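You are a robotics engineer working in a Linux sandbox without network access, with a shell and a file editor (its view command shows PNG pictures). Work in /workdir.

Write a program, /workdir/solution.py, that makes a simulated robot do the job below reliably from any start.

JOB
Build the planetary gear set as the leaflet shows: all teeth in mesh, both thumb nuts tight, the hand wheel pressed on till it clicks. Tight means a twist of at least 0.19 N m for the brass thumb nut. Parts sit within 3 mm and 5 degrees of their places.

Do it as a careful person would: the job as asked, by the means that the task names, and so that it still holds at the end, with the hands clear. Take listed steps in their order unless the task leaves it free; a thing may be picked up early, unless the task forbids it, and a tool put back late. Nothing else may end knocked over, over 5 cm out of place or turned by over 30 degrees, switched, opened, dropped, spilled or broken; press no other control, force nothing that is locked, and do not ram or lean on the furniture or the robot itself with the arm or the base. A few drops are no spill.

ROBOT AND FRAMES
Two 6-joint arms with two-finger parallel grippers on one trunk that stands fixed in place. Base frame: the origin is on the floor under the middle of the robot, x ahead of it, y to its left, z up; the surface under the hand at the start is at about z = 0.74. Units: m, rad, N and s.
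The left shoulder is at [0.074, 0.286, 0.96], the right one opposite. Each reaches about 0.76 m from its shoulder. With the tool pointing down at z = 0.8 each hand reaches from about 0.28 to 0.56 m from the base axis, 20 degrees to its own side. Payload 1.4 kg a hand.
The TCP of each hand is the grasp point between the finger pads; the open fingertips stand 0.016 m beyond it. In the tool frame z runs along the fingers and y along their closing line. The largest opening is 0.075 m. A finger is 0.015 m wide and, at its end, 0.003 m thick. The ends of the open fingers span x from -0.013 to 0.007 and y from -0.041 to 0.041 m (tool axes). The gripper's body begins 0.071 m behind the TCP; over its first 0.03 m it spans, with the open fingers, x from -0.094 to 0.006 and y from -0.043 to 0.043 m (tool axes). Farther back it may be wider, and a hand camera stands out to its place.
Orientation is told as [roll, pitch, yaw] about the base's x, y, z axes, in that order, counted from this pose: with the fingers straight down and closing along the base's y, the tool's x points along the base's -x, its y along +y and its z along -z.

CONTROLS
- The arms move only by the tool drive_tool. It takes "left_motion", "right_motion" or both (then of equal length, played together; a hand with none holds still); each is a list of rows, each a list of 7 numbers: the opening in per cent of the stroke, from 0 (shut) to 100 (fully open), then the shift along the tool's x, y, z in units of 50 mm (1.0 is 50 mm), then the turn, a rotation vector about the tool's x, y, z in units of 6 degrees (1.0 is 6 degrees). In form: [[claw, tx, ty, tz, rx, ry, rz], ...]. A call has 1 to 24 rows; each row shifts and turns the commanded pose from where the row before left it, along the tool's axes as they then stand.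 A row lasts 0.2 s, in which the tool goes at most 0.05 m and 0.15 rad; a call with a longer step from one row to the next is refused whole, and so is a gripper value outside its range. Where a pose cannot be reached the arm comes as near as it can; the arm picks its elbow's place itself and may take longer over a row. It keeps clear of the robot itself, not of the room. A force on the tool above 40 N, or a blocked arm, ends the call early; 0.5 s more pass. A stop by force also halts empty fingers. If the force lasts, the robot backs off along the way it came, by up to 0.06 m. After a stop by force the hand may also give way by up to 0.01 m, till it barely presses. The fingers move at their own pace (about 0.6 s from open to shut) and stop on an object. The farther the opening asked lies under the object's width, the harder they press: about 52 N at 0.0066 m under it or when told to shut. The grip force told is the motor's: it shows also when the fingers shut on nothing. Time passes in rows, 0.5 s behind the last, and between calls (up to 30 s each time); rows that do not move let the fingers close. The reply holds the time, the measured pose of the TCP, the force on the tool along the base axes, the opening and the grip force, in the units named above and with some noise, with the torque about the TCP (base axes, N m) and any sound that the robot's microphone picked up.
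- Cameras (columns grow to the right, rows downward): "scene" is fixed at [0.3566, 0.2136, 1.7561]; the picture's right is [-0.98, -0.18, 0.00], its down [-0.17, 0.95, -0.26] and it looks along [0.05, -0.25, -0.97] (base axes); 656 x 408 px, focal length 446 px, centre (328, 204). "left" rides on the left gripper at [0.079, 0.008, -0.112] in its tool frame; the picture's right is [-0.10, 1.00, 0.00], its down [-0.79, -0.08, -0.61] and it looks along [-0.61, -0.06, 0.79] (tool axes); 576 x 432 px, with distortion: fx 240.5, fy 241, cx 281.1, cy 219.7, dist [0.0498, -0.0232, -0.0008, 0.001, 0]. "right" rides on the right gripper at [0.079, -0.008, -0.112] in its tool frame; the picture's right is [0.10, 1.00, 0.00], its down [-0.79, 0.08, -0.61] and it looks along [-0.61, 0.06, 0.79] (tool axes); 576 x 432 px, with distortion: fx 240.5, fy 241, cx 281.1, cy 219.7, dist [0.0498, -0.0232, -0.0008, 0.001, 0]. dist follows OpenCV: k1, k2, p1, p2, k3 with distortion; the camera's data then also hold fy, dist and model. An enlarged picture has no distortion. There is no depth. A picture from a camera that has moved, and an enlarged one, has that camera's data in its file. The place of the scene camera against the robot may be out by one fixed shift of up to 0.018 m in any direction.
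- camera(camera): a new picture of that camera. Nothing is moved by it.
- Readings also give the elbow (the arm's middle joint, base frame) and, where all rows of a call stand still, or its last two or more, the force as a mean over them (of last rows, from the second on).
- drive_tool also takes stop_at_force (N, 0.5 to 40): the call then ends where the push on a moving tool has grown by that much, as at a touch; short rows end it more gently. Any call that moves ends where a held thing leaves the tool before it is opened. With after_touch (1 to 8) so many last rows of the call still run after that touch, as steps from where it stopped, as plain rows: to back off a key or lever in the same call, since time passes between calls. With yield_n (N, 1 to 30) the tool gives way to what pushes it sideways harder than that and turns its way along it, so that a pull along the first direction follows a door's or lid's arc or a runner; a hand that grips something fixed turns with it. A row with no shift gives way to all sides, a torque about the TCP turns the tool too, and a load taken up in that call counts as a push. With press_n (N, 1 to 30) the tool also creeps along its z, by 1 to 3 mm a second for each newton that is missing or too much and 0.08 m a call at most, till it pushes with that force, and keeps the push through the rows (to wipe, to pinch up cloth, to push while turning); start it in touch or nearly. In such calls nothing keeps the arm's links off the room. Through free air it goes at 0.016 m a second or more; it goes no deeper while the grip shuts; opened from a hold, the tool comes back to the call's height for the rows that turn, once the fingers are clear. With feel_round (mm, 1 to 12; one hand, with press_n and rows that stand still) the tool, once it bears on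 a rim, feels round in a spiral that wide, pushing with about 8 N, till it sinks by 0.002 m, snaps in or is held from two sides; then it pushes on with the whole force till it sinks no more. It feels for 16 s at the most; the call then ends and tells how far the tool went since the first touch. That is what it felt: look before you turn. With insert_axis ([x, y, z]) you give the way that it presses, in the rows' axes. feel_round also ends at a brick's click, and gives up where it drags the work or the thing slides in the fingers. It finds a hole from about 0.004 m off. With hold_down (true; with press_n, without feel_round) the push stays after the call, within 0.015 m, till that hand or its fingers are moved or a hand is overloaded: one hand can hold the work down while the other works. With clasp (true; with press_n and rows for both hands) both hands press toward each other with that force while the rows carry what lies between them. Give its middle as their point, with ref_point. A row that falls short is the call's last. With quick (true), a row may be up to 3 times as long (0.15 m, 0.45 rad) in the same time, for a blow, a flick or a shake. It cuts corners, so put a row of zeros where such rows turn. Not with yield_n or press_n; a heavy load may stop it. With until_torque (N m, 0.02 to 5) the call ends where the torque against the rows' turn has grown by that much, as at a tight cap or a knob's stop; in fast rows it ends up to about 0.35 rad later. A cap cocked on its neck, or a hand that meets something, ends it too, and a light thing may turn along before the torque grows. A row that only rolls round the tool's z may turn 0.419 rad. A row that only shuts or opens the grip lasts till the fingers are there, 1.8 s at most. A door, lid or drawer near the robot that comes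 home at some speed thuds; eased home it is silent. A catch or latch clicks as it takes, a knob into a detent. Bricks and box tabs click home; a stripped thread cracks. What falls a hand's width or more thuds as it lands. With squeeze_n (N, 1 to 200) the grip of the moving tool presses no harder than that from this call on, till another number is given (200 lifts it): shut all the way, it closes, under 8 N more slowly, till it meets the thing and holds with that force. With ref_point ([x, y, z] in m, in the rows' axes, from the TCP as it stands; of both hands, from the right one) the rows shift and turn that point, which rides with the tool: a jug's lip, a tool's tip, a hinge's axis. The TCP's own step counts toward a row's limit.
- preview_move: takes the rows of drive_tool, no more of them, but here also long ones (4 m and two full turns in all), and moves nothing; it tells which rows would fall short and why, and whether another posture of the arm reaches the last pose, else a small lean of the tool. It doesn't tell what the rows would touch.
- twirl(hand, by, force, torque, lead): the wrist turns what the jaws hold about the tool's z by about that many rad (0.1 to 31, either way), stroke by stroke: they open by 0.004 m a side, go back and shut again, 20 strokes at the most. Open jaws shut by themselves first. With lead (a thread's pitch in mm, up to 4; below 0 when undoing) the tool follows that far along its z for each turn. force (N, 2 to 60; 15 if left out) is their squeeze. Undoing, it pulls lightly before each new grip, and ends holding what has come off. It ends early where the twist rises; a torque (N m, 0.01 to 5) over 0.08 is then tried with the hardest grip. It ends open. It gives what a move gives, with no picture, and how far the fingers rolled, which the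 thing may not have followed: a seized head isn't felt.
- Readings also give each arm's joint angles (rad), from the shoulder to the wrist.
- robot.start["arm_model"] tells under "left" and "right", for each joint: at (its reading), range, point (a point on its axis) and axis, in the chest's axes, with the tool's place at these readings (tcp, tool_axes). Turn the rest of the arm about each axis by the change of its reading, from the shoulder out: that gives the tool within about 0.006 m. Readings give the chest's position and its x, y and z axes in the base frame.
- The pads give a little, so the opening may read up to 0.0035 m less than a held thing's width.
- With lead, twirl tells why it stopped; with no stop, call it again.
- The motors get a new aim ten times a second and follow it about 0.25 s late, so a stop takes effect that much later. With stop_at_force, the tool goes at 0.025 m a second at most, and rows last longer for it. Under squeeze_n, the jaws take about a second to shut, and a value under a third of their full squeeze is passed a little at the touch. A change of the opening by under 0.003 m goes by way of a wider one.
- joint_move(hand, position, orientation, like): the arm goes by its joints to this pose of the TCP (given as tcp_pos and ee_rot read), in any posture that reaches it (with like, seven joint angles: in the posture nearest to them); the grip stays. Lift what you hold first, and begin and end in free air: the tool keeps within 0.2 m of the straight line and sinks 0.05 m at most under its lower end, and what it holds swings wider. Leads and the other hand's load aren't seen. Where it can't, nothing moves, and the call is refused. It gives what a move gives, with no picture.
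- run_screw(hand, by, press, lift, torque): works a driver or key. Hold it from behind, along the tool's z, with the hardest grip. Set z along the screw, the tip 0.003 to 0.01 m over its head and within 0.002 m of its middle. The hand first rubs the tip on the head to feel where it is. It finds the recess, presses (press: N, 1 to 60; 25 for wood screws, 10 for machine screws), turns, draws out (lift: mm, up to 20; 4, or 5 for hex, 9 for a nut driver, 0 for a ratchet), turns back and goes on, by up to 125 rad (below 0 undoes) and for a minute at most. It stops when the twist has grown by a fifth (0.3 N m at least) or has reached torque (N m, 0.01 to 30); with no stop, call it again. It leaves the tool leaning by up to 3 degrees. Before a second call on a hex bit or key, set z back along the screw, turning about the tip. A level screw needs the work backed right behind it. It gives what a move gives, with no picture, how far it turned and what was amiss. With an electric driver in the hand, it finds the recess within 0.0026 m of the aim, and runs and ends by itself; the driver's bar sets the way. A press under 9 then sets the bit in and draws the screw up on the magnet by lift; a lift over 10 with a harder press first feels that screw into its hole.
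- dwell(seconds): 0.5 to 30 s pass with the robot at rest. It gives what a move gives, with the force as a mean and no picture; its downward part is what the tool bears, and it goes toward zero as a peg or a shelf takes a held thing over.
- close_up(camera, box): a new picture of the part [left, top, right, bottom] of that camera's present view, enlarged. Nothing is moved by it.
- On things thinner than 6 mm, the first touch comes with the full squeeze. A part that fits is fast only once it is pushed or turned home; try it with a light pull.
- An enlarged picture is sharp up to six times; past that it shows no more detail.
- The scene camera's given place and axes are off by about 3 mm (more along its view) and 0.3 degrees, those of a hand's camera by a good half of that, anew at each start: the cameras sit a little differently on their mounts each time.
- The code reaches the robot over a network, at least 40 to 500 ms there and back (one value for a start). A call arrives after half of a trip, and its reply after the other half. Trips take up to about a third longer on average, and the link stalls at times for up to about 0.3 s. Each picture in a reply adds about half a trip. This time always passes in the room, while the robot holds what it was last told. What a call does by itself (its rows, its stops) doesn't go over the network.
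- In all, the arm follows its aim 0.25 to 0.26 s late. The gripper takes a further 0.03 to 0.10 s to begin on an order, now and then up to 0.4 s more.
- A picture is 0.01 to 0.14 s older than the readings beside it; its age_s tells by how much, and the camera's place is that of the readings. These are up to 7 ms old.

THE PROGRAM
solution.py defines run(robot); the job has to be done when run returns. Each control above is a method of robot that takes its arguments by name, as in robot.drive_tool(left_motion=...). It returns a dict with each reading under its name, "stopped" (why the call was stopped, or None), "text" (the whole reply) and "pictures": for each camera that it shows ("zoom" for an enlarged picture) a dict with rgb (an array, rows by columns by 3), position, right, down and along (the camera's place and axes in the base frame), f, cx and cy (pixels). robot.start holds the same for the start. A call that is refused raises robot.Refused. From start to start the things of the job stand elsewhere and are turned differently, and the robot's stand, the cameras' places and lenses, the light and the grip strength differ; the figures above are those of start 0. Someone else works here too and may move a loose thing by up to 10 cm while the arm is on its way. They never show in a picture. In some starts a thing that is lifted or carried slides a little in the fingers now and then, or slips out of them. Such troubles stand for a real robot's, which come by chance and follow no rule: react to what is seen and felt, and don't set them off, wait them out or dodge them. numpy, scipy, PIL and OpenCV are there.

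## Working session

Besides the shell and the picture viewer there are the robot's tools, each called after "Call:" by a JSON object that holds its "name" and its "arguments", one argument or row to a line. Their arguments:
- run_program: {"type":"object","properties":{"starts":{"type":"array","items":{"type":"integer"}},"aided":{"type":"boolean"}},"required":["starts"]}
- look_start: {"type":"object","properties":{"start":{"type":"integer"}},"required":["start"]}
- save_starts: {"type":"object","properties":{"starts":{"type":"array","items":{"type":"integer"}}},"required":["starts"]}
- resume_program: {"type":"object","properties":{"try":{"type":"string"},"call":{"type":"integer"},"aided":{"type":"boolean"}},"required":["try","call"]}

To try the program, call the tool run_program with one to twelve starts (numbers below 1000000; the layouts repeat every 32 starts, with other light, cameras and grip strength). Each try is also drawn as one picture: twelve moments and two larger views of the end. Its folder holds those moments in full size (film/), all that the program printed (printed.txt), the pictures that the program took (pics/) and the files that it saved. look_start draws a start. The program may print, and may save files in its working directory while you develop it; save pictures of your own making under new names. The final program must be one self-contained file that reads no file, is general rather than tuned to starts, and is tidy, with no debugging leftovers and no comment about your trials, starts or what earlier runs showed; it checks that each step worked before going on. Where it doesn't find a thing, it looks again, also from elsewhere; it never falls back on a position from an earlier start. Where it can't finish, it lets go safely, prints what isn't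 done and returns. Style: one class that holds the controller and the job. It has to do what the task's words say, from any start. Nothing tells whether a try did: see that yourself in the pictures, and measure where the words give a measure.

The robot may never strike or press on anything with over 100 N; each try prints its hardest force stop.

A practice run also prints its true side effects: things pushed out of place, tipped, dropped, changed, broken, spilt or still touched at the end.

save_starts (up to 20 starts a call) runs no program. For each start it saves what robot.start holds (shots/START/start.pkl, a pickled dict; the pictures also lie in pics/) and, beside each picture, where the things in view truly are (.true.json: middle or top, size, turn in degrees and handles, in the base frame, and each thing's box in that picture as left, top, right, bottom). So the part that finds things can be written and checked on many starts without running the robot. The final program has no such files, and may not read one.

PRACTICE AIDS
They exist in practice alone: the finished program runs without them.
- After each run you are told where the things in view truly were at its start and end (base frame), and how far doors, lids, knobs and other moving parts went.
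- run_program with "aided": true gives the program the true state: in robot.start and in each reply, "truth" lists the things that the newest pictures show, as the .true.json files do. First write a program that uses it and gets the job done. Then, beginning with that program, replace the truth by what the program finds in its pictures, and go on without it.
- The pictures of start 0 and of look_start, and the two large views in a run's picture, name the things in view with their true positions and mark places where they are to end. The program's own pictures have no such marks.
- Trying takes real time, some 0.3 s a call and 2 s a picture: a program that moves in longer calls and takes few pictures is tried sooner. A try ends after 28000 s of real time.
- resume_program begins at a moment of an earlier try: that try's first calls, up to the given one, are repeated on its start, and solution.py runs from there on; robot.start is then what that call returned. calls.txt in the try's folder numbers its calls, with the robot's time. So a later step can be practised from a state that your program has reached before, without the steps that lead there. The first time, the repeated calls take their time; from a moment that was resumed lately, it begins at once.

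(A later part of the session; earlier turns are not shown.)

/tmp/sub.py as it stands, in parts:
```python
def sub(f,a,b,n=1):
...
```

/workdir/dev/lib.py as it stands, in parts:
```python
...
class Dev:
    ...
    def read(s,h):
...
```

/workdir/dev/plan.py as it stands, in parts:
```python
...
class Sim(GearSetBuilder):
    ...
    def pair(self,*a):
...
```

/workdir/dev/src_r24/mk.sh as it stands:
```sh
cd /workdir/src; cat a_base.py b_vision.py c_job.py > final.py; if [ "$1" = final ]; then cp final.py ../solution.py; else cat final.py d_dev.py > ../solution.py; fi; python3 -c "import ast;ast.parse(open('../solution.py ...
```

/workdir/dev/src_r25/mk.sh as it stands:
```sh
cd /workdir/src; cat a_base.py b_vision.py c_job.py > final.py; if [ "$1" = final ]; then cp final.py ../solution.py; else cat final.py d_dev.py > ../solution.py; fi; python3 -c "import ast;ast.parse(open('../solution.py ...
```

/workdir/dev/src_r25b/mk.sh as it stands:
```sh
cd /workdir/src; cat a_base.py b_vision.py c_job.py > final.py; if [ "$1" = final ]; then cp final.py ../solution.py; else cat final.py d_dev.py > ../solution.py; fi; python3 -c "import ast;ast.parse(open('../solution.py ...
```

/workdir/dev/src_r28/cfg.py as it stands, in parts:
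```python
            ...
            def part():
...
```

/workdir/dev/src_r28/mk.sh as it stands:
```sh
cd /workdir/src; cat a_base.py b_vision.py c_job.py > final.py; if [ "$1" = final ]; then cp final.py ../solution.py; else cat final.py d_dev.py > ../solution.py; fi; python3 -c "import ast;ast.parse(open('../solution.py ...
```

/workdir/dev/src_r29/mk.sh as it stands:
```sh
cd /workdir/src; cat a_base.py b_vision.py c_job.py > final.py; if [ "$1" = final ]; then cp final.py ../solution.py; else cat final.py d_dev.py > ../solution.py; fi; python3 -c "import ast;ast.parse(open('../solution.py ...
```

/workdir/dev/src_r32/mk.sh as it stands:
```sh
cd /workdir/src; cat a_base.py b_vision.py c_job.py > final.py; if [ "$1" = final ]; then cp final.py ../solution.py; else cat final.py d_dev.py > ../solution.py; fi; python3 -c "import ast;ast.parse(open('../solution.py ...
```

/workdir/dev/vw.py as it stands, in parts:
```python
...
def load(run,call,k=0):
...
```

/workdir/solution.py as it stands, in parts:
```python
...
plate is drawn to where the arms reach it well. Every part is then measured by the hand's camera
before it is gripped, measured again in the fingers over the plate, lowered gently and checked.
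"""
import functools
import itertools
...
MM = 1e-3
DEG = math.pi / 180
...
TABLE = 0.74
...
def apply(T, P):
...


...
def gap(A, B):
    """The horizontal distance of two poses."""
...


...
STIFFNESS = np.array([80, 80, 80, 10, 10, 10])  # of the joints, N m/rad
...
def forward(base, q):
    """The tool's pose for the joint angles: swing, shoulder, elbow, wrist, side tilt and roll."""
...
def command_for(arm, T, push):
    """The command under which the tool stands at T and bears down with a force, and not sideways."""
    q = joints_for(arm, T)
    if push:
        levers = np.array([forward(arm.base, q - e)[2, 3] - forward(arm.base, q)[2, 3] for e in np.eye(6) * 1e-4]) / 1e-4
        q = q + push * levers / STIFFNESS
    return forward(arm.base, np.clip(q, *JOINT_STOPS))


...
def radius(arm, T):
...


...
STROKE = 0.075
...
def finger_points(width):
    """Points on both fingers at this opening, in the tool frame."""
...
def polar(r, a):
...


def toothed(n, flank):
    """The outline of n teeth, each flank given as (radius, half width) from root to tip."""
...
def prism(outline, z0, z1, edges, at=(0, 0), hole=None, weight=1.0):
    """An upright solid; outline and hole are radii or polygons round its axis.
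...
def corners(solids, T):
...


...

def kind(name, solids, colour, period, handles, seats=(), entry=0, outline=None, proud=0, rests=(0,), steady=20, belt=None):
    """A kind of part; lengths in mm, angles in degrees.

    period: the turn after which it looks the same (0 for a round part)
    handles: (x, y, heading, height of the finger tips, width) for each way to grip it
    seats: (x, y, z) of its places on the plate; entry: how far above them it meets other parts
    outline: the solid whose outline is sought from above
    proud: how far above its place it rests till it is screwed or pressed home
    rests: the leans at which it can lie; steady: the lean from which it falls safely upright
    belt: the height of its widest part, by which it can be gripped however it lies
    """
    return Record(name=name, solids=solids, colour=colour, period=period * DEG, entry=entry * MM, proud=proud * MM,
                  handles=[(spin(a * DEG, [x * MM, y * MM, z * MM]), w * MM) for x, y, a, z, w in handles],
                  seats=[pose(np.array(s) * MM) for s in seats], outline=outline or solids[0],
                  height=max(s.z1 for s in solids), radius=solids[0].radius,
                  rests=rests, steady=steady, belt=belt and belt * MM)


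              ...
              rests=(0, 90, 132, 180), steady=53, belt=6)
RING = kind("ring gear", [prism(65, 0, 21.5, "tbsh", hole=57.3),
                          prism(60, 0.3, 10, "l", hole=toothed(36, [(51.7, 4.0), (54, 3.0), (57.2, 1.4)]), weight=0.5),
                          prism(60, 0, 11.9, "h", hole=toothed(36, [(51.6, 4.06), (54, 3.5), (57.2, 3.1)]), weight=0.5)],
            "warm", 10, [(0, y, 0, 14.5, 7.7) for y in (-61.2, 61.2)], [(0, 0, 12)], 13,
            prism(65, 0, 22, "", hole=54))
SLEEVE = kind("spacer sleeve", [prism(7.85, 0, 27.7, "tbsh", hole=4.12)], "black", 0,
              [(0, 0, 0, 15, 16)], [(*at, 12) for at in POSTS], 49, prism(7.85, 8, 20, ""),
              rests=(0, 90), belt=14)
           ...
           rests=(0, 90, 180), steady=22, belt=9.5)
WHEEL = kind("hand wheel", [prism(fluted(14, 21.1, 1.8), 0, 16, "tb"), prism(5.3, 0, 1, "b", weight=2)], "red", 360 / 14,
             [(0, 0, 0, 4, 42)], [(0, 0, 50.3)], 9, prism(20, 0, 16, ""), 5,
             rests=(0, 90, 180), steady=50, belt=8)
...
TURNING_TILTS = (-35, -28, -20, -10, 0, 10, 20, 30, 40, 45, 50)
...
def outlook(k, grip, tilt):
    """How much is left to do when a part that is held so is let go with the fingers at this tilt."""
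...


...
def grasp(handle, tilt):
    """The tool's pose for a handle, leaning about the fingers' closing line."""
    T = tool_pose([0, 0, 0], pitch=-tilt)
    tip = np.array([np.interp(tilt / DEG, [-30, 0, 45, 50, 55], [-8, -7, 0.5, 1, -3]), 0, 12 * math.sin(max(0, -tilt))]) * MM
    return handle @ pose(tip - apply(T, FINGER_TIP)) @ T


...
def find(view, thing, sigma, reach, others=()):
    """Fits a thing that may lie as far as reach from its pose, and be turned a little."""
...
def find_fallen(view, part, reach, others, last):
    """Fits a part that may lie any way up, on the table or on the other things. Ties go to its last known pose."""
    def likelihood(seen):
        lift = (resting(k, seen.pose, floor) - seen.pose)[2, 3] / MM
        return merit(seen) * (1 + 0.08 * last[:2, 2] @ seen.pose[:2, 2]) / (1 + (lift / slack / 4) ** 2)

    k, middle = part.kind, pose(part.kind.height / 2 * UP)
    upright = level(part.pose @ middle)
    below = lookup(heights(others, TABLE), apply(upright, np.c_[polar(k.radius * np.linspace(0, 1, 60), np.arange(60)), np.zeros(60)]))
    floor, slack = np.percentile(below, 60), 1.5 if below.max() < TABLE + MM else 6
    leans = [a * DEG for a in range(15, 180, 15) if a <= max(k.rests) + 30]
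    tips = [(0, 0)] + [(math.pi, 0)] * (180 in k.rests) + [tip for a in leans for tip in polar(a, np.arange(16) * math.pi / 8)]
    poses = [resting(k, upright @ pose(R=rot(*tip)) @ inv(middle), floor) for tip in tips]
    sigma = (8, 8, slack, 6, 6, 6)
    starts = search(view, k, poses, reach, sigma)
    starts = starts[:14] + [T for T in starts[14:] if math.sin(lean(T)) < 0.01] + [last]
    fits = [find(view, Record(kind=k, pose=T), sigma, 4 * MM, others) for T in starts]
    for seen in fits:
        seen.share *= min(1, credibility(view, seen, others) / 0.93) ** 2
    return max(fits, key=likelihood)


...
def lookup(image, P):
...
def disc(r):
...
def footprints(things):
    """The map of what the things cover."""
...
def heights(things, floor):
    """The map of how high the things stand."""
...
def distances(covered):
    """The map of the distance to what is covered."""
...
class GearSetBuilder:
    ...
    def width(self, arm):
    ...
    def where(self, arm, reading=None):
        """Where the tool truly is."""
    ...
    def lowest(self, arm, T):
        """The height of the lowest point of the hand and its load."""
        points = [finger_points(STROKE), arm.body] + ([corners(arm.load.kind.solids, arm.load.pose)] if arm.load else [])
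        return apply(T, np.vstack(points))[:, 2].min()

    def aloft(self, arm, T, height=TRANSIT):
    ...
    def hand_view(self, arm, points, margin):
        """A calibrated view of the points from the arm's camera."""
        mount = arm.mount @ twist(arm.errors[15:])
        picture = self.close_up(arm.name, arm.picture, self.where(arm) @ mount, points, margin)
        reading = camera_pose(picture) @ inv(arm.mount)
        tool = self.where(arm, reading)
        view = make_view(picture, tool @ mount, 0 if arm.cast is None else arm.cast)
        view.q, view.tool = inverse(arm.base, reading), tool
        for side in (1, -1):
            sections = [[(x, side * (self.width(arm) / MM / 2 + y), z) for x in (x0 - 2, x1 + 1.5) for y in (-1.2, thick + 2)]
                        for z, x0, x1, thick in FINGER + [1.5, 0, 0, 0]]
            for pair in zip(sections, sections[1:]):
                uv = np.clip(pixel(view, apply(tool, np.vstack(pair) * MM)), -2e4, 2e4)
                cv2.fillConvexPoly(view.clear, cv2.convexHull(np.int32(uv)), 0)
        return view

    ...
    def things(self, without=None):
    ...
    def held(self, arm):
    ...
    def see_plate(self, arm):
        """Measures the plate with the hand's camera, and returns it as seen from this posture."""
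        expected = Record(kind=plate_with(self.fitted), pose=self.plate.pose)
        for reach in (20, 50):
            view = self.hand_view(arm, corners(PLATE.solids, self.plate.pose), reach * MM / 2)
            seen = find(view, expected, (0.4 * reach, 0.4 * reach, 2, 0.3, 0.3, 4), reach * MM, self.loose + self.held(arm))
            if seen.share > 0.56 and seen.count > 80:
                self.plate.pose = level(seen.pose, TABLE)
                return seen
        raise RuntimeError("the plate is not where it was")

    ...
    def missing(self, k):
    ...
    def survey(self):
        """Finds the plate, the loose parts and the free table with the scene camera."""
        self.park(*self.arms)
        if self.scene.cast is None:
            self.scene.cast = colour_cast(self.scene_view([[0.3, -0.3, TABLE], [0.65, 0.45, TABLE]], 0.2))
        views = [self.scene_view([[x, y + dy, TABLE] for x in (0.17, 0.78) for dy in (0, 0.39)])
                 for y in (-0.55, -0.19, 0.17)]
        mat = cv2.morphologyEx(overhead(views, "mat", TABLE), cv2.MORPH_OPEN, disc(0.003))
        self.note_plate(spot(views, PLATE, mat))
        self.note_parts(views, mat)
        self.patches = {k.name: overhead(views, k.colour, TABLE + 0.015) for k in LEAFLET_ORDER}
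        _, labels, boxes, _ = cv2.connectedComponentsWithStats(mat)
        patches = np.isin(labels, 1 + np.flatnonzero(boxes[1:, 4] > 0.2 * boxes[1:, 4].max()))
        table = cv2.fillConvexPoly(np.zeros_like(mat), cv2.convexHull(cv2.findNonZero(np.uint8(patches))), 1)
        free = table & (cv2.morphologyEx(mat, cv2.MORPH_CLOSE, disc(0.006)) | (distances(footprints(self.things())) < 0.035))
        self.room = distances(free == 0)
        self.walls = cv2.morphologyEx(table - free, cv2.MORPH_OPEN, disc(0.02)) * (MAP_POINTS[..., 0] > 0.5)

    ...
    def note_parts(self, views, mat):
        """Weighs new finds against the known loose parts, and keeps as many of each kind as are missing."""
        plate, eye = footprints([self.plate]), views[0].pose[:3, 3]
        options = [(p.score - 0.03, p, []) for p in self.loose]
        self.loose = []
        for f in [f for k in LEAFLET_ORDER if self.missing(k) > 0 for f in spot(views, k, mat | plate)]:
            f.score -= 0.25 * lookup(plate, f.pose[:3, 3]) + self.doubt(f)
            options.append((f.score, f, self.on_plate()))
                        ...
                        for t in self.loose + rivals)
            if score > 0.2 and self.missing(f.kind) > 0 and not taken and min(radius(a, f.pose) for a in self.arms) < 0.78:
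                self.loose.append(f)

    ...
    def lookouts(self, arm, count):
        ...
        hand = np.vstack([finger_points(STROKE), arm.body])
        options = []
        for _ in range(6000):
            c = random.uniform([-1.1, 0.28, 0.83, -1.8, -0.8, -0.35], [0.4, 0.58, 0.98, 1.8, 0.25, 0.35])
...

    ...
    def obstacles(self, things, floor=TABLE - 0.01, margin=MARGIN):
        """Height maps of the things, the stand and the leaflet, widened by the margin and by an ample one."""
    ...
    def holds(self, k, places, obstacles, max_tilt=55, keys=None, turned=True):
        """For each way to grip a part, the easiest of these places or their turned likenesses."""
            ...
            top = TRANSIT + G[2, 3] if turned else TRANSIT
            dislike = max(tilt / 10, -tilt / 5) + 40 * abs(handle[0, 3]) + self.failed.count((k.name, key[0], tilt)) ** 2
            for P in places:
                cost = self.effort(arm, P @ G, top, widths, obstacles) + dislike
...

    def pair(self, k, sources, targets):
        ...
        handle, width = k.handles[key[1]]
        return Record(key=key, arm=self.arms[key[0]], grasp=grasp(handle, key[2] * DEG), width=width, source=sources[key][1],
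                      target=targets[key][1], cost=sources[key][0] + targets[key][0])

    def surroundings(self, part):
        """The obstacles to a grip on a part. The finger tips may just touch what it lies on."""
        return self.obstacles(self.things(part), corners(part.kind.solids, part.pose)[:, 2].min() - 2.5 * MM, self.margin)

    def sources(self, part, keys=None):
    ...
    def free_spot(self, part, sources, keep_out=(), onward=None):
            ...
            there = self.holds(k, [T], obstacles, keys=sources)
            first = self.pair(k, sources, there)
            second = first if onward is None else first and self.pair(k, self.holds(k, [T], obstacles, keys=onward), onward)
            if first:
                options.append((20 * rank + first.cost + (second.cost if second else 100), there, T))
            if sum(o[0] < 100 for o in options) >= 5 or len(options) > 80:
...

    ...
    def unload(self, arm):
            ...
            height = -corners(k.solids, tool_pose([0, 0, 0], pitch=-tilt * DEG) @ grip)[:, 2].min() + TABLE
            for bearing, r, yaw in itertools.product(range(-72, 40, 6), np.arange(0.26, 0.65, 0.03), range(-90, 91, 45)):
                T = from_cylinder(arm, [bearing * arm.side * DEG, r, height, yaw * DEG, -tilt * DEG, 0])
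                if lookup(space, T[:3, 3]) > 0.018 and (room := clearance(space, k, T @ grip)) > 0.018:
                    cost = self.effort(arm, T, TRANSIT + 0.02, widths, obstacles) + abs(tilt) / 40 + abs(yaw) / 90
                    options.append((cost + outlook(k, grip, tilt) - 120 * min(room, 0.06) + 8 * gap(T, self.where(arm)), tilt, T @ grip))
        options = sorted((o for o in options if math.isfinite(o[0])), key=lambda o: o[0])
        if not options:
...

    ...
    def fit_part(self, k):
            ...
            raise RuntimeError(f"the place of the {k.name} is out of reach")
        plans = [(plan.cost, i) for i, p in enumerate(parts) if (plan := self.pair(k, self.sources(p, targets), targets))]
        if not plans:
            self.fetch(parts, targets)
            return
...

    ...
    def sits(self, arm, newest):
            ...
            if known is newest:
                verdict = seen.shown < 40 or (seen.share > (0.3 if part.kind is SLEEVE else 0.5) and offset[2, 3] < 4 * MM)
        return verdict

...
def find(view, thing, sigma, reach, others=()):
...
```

```bash
cd /workdir; cat > /tmp/tidy.py <<'EOF'
exec(open('dev/sub.py').read())
sub(A,'''before it is gripped, measured again in the fingers over the plate, lowered gently and checked.
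''','''before it is gripped, measured again in the fingers over the plate, lowered gently and checked.
A part that has been moved is sought anew; one that has fallen is picked up and set upright.
''')
sub(A,'''        levers = np.array([forward(arm.base, q - e)[2, 3] - forward(arm.base, q)[2, 3] for e in np.eye(6) * 1e-4]) / 1e-4
        q = q + push * levers / STIFFNESS
''','''        drops = np.array([forward(arm.base, q - e)[2, 3] - forward(arm.base, q)[2, 3] for e in np.eye(6) * 1e-4])
        q = q + push * drops / 1e-4 / STIFFNESS
''')
sub(A,'''def kind(name, solids, colour, period, handles, seats=(), entry=0, outline=None, proud=0, rests=(0,), steady=20, belt=None):
''','''def kind(name, solids, colour, period, handles, seats=(), entry=0, outline=None, proud=0,
         rests=(0,), steady=20, belt=None):
''')
sub(A,'''RING = kind("ring gear", [prism(65, 0, 21.5, "tbsh", hole=57.3),
                          prism(60, 0.3, 10, "l", hole=toothed(36, [(51.7, 4.0), (54, 3.0), (57.2, 1.4)]), weight=0.5),
                          prism(60, 0, 11.9, "h", hole=toothed(36, [(51.6, 4.06), (54, 3.5), (57.2, 3.1)]), weight=0.5)],
''','''RING = kind("ring gear",
            [prism(65, 0, 21.5, "tbsh", hole=57.3),
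             prism(60, 0.3, 10, "l", hole=toothed(36, [(51.7, 4.0), (54, 3.0), (57.2, 1.4)]), weight=0.5),
             prism(60, 0, 11.9, "h", hole=toothed(36, [(51.6, 4.06), (54, 3.5), (57.2, 3.1)]), weight=0.5)],
''')
sub(A,'''prism(5.3, 0, 1, "b", weight=2)], "red", 360 / 14,
             [(0, 0, 0, 4, 42)]''','''prism(5.3, 0, 1, "b", weight=2)],
             "red", 360 / 14, [(0, 0, 0, 4, 42)]''')
sub(A,'''    tip = np.array([np.interp(tilt / DEG, [-30, 0, 45, 50, 55], [-8, -7, 0.5, 1, -3]), 0, 12 * math.sin(max(0, -tilt))]) * MM
''','''    ahead = np.interp(tilt / DEG, [-30, 0, 45, 50, 55], [-8, -7, 0.5, 1, -3])
    tip = np.array([ahead, 0, 12 * math.sin(max(0, -tilt))]) * MM
''')
sub(B,'''    below = lookup(heights(others, TABLE), apply(upright, np.c_[polar(k.radius * np.linspace(0, 1, 60), np.arange(60)), np.zeros(60)]))
''','''    spiral = np.c_[polar(k.radius * np.linspace(0, 1, 60), np.arange(60)), np.zeros(60)]
    below = lookup(heights(others, TABLE), apply(upright, spiral))
''')
sub(B,'''    tips = [(0, 0)] + [(math.pi, 0)] * (180 in k.rests) + [tip for a in leans for tip in polar(a, np.arange(16) * math.pi / 8)]
''','''    tips = [(0, 0)] + [(math.pi, 0)] * (180 in k.rests)
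    tips += [tip for a in leans for tip in polar(a, np.arange(16) * math.pi / 8)]
''')
sub(C,'''        points = [finger_points(STROKE), arm.body] + ([corners(arm.load.kind.solids, arm.load.pose)] if arm.load else [])
        return apply(T, np.vstack(points))[:, 2].min()
''','''        load = [corners(arm.load.kind.solids, arm.load.pose)] if arm.load else []
        return apply(T, np.vstack([finger_points(STROKE), arm.body, *load]))[:, 2].min()
''')
sub(C,'''        for side in (1, -1):
            sections = [[(x, side * (self.width(arm) / MM / 2 + y), z) for x in (x0 - 2, x1 + 1.5) for y in (-1.2, thick + 2)]
''','''        half = self.width(arm) / MM / 2
        for side in (1, -1):
            sections = [[(x, side * (half + y), z) for x in (x0 - 2, x1 + 1.5) for y in (-1.2, thick + 2)]
''')
sub(C,'''            seen = find(view, expected, (0.4 * reach, 0.4 * reach, 2, 0.3, 0.3, 4), reach * MM, self.loose + self.held(arm))
''','''            sigma = (0.4 * reach, 0.4 * reach, 2, 0.3, 0.3, 4)
            seen = find(view, expected, sigma, reach * MM, self.loose + self.held(arm))
''')
sub(C,'''        free = table & (cv2.morphologyEx(mat, cv2.MORPH_CLOSE, disc(0.006)) | (distances(footprints(self.things())) < 0.035))
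''','''        by_parts = distances(footprints(self.things())) < 0.035
        free = table & (cv2.morphologyEx(mat, cv2.MORPH_CLOSE, disc(0.006)) | by_parts)
''')
sub(C,'''            if score > 0.2 and self.missing(f.kind) > 0 and not taken and min(radius(a, f.pose) for a in self.arms) < 0.78:
''','''            near = min(radius(arm, f.pose) for arm in self.arms) < 0.78
            if score > 0.2 and self.missing(f.kind) > 0 and near and not taken:
''')
sub(C,'''            dislike = max(tilt / 10, -tilt / 5) + 40 * abs(handle[0, 3]) + self.failed.count((k.name, key[0], tilt)) ** 2
''','''            failures = self.failed.count((k.name, key[0], tilt))
            dislike = max(tilt / 10, -tilt / 5) + 40 * abs(handle[0, 3]) + failures ** 2
''')
sub(C,'''grasp=grasp(handle, key[2] * DEG), width=width, source=sources[key][1],
                      target=targets[key][1], cost''','''grasp=grasp(handle, key[2] * DEG), width=width,
                      source=sources[key][1], target=targets[key][1], cost''')
sub(C,'''        return self.obstacles(self.things(part), corners(part.kind.solids, part.pose)[:, 2].min() - 2.5 * MM, self.margin)
''','''        floor = corners(part.kind.solids, part.pose)[:, 2].min() - 2.5 * MM
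        return self.obstacles(self.things(part), floor, self.margin)
''')
sub(C,'''            first = self.pair(k, sources, there)
            second = first if onward is None else first and self.pair(k, self.holds(k, [T], obstacles, keys=onward), onward)
            if first:
''','''            if first := self.pair(k, sources, there):
                second = first if onward is None else self.pair(k, self.holds(k, [T], obstacles, keys=onward), onward)
''')
sub(C,'''            for bearing, r, yaw in itertools.product(range(-72, 40, 6), np.arange(0.26, 0.65, 0.03), range(-90, 91, 45)):
''','''            for bearing, r, yaw in stances:
''')
sub(C,'''        options = []
        for tilt in sorted(TURNING_TILTS''','''        stances = list(itertools.product(range(-72, 40, 6), np.arange(0.26, 0.65, 0.03), range(-90, 91, 45)))
        options = []
        for tilt in sorted(TURNING_TILTS''')
sub(C,'''                    options.append((cost + outlook(k, grip, tilt) - 120 * min(room, 0.06) + 8 * gap(T, self.where(arm)), tilt, T @ grip))
''','''                    cost += outlook(k, grip, tilt) - 120 * min(room, 0.06) + 8 * gap(T, self.where(arm))
                    options.append((cost, tilt, T @ grip))
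''')
sub(C,'''        plans = [(plan.cost, i) for i, p in enumerate(parts) if (plan := self.pair(k, self.sources(p, targets), targets))]
''','''        plans = [(plan.cost, i) for i, p in enumerate(parts)
                 if (plan := self.pair(k, self.sources(p, targets), targets))]
''')
sub(C,'''                verdict = seen.shown < 40 or (seen.share > (0.3 if part.kind is SLEEVE else 0.5) and offset[2, 3] < 4 * MM)
''','''                enough = 0.3 if part.kind is SLEEVE else 0.5
                verdict = seen.shown < 40 or (seen.share > enough and offset[2, 3] < 4 * MM)
''')
EOF
python3 /tmp/tidy.py; sh src/mk.sh final; awk 'length>120' solution.py | wc -l; cat dev/plan.py | head -40; cat dev/vw.py
```

```text
0
"""Offline check of the planner: ideal arms, true places, no pictures."""
import sys; sys.path.insert(0,'/workdir/dev')
from vw import *
import vw, time, traceback
NAMES={'gear plate':PLATE,'sun gear':SUN,'planet gear':PLANET,'ring gear':RING,'spacer sleeve':SLEEVE,'gear bridge':BRIDGE,'brass thumb nut':NUT,'hand wheel':WHEEL}
class Rob:
    class Refused(Exception): pass
def truth(s):
    for f in glob.glob(f'/workdir/shots/{s}/pics/*scene.true.json'):
        j=json.load(open(f)); L=j if isinstance(j,list) else j.get('things',j)
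    out=[Record(kind=NAMES[t['name']],pose=spin(t['yaw']*DEG,[*t['centre'][:2],TABLE]),score=1) for t in L if t['name'] in NAMES]
    for f in glob.glob(f'/workdir/shots/{s}/pics/*t.true.json'):
        j=json.load(open(f))
        for t in (j if isinstance(j,list) else j.get('things',j)):
            if t['name'] in NAMES and not any(o.kind is NAMES[t['name']] and np.hypot(*(o.pose[:2,3]-t['centre'][:2]))<0.005 for o in out):
                out.append(Record(kind=NAMES[t['name']],pose=spin(t['yaw']*DEG,[*t['centre'][:2],TABLE]),score=1))
    return out
class Sim(GearSetBuilder):
    def __init__(self,s,verbose=False,shift=(0,0)):
        r=Rob(); r.start=pickle.load(open(f'/workdir/shots/{s}/start.pkl','rb')); super().__init__(r)
        self.verbose=verbose; self.t=0; self.pics=0; self.notes=[]; self.acts=[]
        T=truth(s)
        for t in T: t.pose[:2,3]+=shift
        self.plate,=[t for t in T if t.kind is PLATE]; self.loose=[t for t in T if t.kind is not PLATE]
        pic=r.start['pictures']['scene']; v=make_view(pic,camera_pose(pic),0); v=make_view(pic,camera_pose(pic),colour_cast(v))
        mat=cv2.morphologyEx(overhead([v],'mat',TABLE),cv2.MORPH_OPEN,disc(0.003)); mat[(MAP_POINTS[...,0]>0.8)|(MAP_POINTS[...,1]>0.58)]=0
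        _,labels,boxes,_=cv2.connectedComponentsWithStats(mat)
        patches=np.isin(labels,1+np.flatnonzero(boxes[1:,4]>0.1*boxes[1:,4].max()))
        self.table=cv2.fillConvexPoly(np.zeros_like(mat),cv2.convexHull(cv2.findNonZero(np.uint8(patches))),1)
        free=self.table&(cv2.morphologyEx(mat,cv2.MORPH_CLOSE,disc(0.006))|(distances(footprints(self.things()))<0.035)|(MAP_POINTS[...,0]<0.56))
        self.room=distances(free==0); self.walls=cv2.morphologyEx(1-free,cv2.MORPH_OPEN,disc(0.02))*(MAP_POINTS[...,0]>0.56)*(np.abs(MAP_POINTS[...,1])<0.3)*cv2.dilate(self.table,disc(0.05))
        for a in self.arms: a.errors[0]=1e-9; a.real=a.command
        for k in LEAFLET_ORDER:
            while self.missing(k)>0: self.notes.append('unlisted '+k.name); self.loose.append(Record(kind=k,pose=spin(0,[0.4,0.45-0.05*len(self.notes),TABLE]),score=1))
    def call(self,tool,**a):
        self.t+=0.6
        rep=dict(stopped=None,text='heard: snap')
        for arm in self.arms:
            rows=a.get(arm.name+'_motion')
            if rows is None: continue
import sys, glob, json, pickle, os
sys.path.insert(0,'/workdir/dev')
from mont import mont
exec(open('/workdir/src/a_base.py').read()+open('/workdir/src/b_vision.py').read()+open('/workdir/src/c_job.py').read())
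np.set_printoptions(precision=1, suppress=True, linewidth=200)
KINDS=[PLATE]+LEAFLET_ORDER+[HOOK]
class U(pickle.Unpickler):
    def persistent_load(s,i): return KINDS[i]
def rundir(run):
    r,_,s=str(run).partition(':'); return glob.glob(f'/workdir/runs/{int(r):03d}_start{s or "*"}')[0]
_idx={}
def picture(run,pic):
    d=rundir(run)
    if d not in _idx: _idx[d]=[(f,json.load(open(f))) for f in sorted(glob.glob(d+'/pics/*_zoom.json'))]
    def dist(j): return abs(j['cx']-pic['cx'])+abs(j['cy']-pic['cy'])+abs(j['f']-pic['f'])+1e4*np.abs(np.array(j['position'])-pic['position']).sum()+1e4*np.abs(np.array(j['right'])-pic['right']).sum()+100*abs(j.get('age_s',0)-pic.get('age_s',0))
    f,j=min(_idx[d],key=lambda a:dist(a[1]))
    return cv2.imread(f[:-4]+'png')[...,::-1].copy()
def load(run,call,k=0):
    f=sorted(glob.glob(f'{rundir(run)}/v/{int(call):03d}_*.pkl'),key=lambda f:int(f.split('_')[-1][:-4]))[k]
    d=U(open(f,'rb')).load()
    rgb=picture(run,d['pic'])
    v=make_view({**d['pic'],'rgb':rgb},d['pose'],d['cast']); v.rgb=rgb
    v.clear=np.unpackbits(d['clear'])[:d['shape'][0]*d['shape'][1]].reshape(d['shape']).astype(np.float32)
    return v,d['args']
def state(run,n):
    s=GearSetBuilder.__new__(GearSetBuilder); s.__dict__.update(U(open(f'{rundir(run)}/state_{int(n):04d}.pkl','rb')).load())
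    if s.room is not None: s.room=s.room.astype(np.float32)
    s.__dict__.setdefault('margin',MARGIN)
    return s
def overlay(view,solids,T,scale=1.0,others=(),o=None,reach=0.4,mask=None):
    if o is None:
        o=cv2.resize(cv2.cvtColor(view.rgb,cv2.COLOR_RGB2BGR),None,fx=scale,fy=scale,interpolation=cv2.INTER_CUBIC)
        cs,_=cv2.findContours(np.uint8(cv2.resize(view.clear,None,fx=scale,fy=scale)<0.5),cv2.RETR_LIST,cv2.CHAIN_APPROX_SIMPLE); cv2.drawContours(o,cs,-1,(0,255,255),1)
    m=measure(view,solids,T,reach*MM,mask,others)
    if m is None: return o
    for q,f,d,sc in zip(m.uv,m.found,m.miss,m.scale):
        cv2.circle(o,tuple(np.int32(((q+0.5)*scale-0.5)*16)),12,(255,255,255) if (f>0.1 and abs(d)<2.2*np.hypot(1e-4,0.35/sc)) else (255,0,255),-1,16,4)
    return o
def mm(T): return f"({T[0,3]*1e3:.1f} {T[1,3]*1e3:.1f} {T[2,3]*1e3:.1f} yaw {heading(T)/DEG:.1f} lean {lean(T)/DEG:.1f})"
def shape_fit(views,Ts,make,g,free,reaches=(0.8,0.6,0.5,0.4,0.4),others=None,sig=(5,5,0.05,0.1,0.1,10),Gs=None):
    g=dict(g); Ts=list(Ts); n=len(views); T0=list(Gs or Ts); others=others or [()]*n
    K=1/(np.array(sig)*np.repeat([MM,DEG],3))**2
    for reach in reaches:
        model=make(g); alts=[make({**g,k:g[k]+0.001}) for k in free]; D=[]
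        for v,T,G,o in zip(views,Ts,T0,others):
            m=measure(v,model,T,reach*MM,None,o); eye=apply(inv(T),v.pose[:3,3]); P=contour(model,eye)[0]
            idx=np.array([np.argmin(((P-p)**2).sum(1)) for p in m.P])
            B=np.array([((Pa[idx]-m.P)*m.normal).sum(1)/0.001 if len(Pa:=contour(a,eye)[0])==len(P) else 0*m.miss for a in alts]).T
            b=inv(T)@G; D.append((np.c_[m.normal,np.cross(m.P,m.normal),B],m,np.r_[b[:3,3],rotvec(b)]))
        x=np.zeros(6*n+len(free))
        for it in range(6):
            H=np.diag(np.r_[np.tile(K,n),np.ones(len(free))*4.]); bb=np.r_[np.concatenate([K*d[2] for d in D]),np.zeros(len(free))]; rs=[]
            for i,(J,m,_) in enumerate(D):
                I=np.r_[6*i:6*i+6,6*n:len(x)]; r=m.miss-J@x[I]
                w=m.found*m.weight/(1+(r/(0.5*reach*MM))**2)**2/(1e-4)**2/8; rs.append(np.abs(r[m.found>0.3]))
                H[np.ix_(I,I)]+=J.T@(J*w[:,None]); bb[I]+=J.T@(w*m.miss)
            x=np.linalg.solve(H,bb)
        Ts=[T@twist(x[6*i:6*i+6]) for i,T in enumerate(Ts)]
        for k,v in zip(free,x[6*n:]): g[k]+=v
    sd=np.sqrt(np.diag(np.linalg.inv(H)))[6*n:]
    print('median res mm',np.round(np.median(np.concatenate(rs))*1e3,3),' '.join(f'{k}={g[k]:.2f}({s:.2f})' for k,s in zip(free,sd)))
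    return Ts,g
def on_table(v,T,z=TABLE):
    e=v.pose[:3,3]; p=T[:3,3]; return level(pose(e+(p-e)*(z-e[2])/(p[2]-e[2]),T[:3,:3]))
if __name__=='__main__':
    run,cols,scale=sys.argv[1],int(sys.argv[2]),float(sys.argv[3]); ims=[]; labs=[]
    for a in sys.argv[4:]:
        c,_,k=a.partition('.'); v,(thing,sigma,reach,angles,others,r)=load(run,c,int(k or 0))
        ims.append(overlay(v,r.kind.solids,r.pose,scale,others)); labs.append(f'{a} {r.share:.2f}/{r.count}')
    mont(ims,'/workdir/pics/m.png',cols,1.0,labs)
```

```bash
cd /workdir; grep -l Traceback runs/0{25,26,27,28,29,30,31,32}*/log.txt 2>/dev/null; grep -h -A12 Traceback runs/0{25,29,32}*/log.txt 2>/dev/null | grep -E "Error" | sort | uniq -c; time timeout 500 python3 dev/plan.py 0 5 | cut -c1-250
```

```text
runs/026_start100/log.txt
runs/026_start103/log.txt
runs/026_start105/log.txt
runs/026_start107/log.txt
runs/026_start96/log.txt
runs/026_start98/log.txt
0 ok t=1050 pics=212 cpu=17 (420.0 0.0 740.0 yaw 70.0 lean 0.0) (sun:l0/0) (bridge:r10/3) DRAGplate[-58.  77.]:r0 sun:l0/0 planet:r0/3 planet:r0/3 planet:r30/10 (planet:r40/8) planet:r0/3 ring:l0/1 spacer:l0/3 spacer:l0/4 bridge:l0/3 thumb:r0/2 tight
5 ok t=1100 pics=218 cpu=23 (380.0 -20.0 740.0 yaw 100.0 lean 0.0) (spacer:l0/0) (planet:r0/0) (bridge:l0/0) DRAGplate[-109.   17.]:r20 DRAGplate[-80.  32.]:r0 sun:l0/0 planet:r0/3 planet:r0/3 planet:r0/3 planet:r0/3 ring:l0/0 spacer:l0/3 spacer:l20/
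real	0m42.537s
user	0m40.988s
sys	0m0.205s
```

```bash
cd /workdir; grep -h -A14 Traceback runs/026_start100/log.txt | head -30 | cut -c1-160; sh src/mk.sh final; md5sum solution.py; tail -5 solution.py
```

```text
Traceback (most recent call last):
  File "solution.py", line 1856, in run
    try: cfg['main'](d)
         ~~~~~~~~~~~^^^
  File "<string>", line 21, in main
NameError: name 'END' is not defined
07358cccbc9fd59dc4d9e426c921fcb1  solution.py
        print("Not done:", ", ".join(undone or ["the last check"]))


def run(robot):
    GearSetBuilder(robot).build()
```

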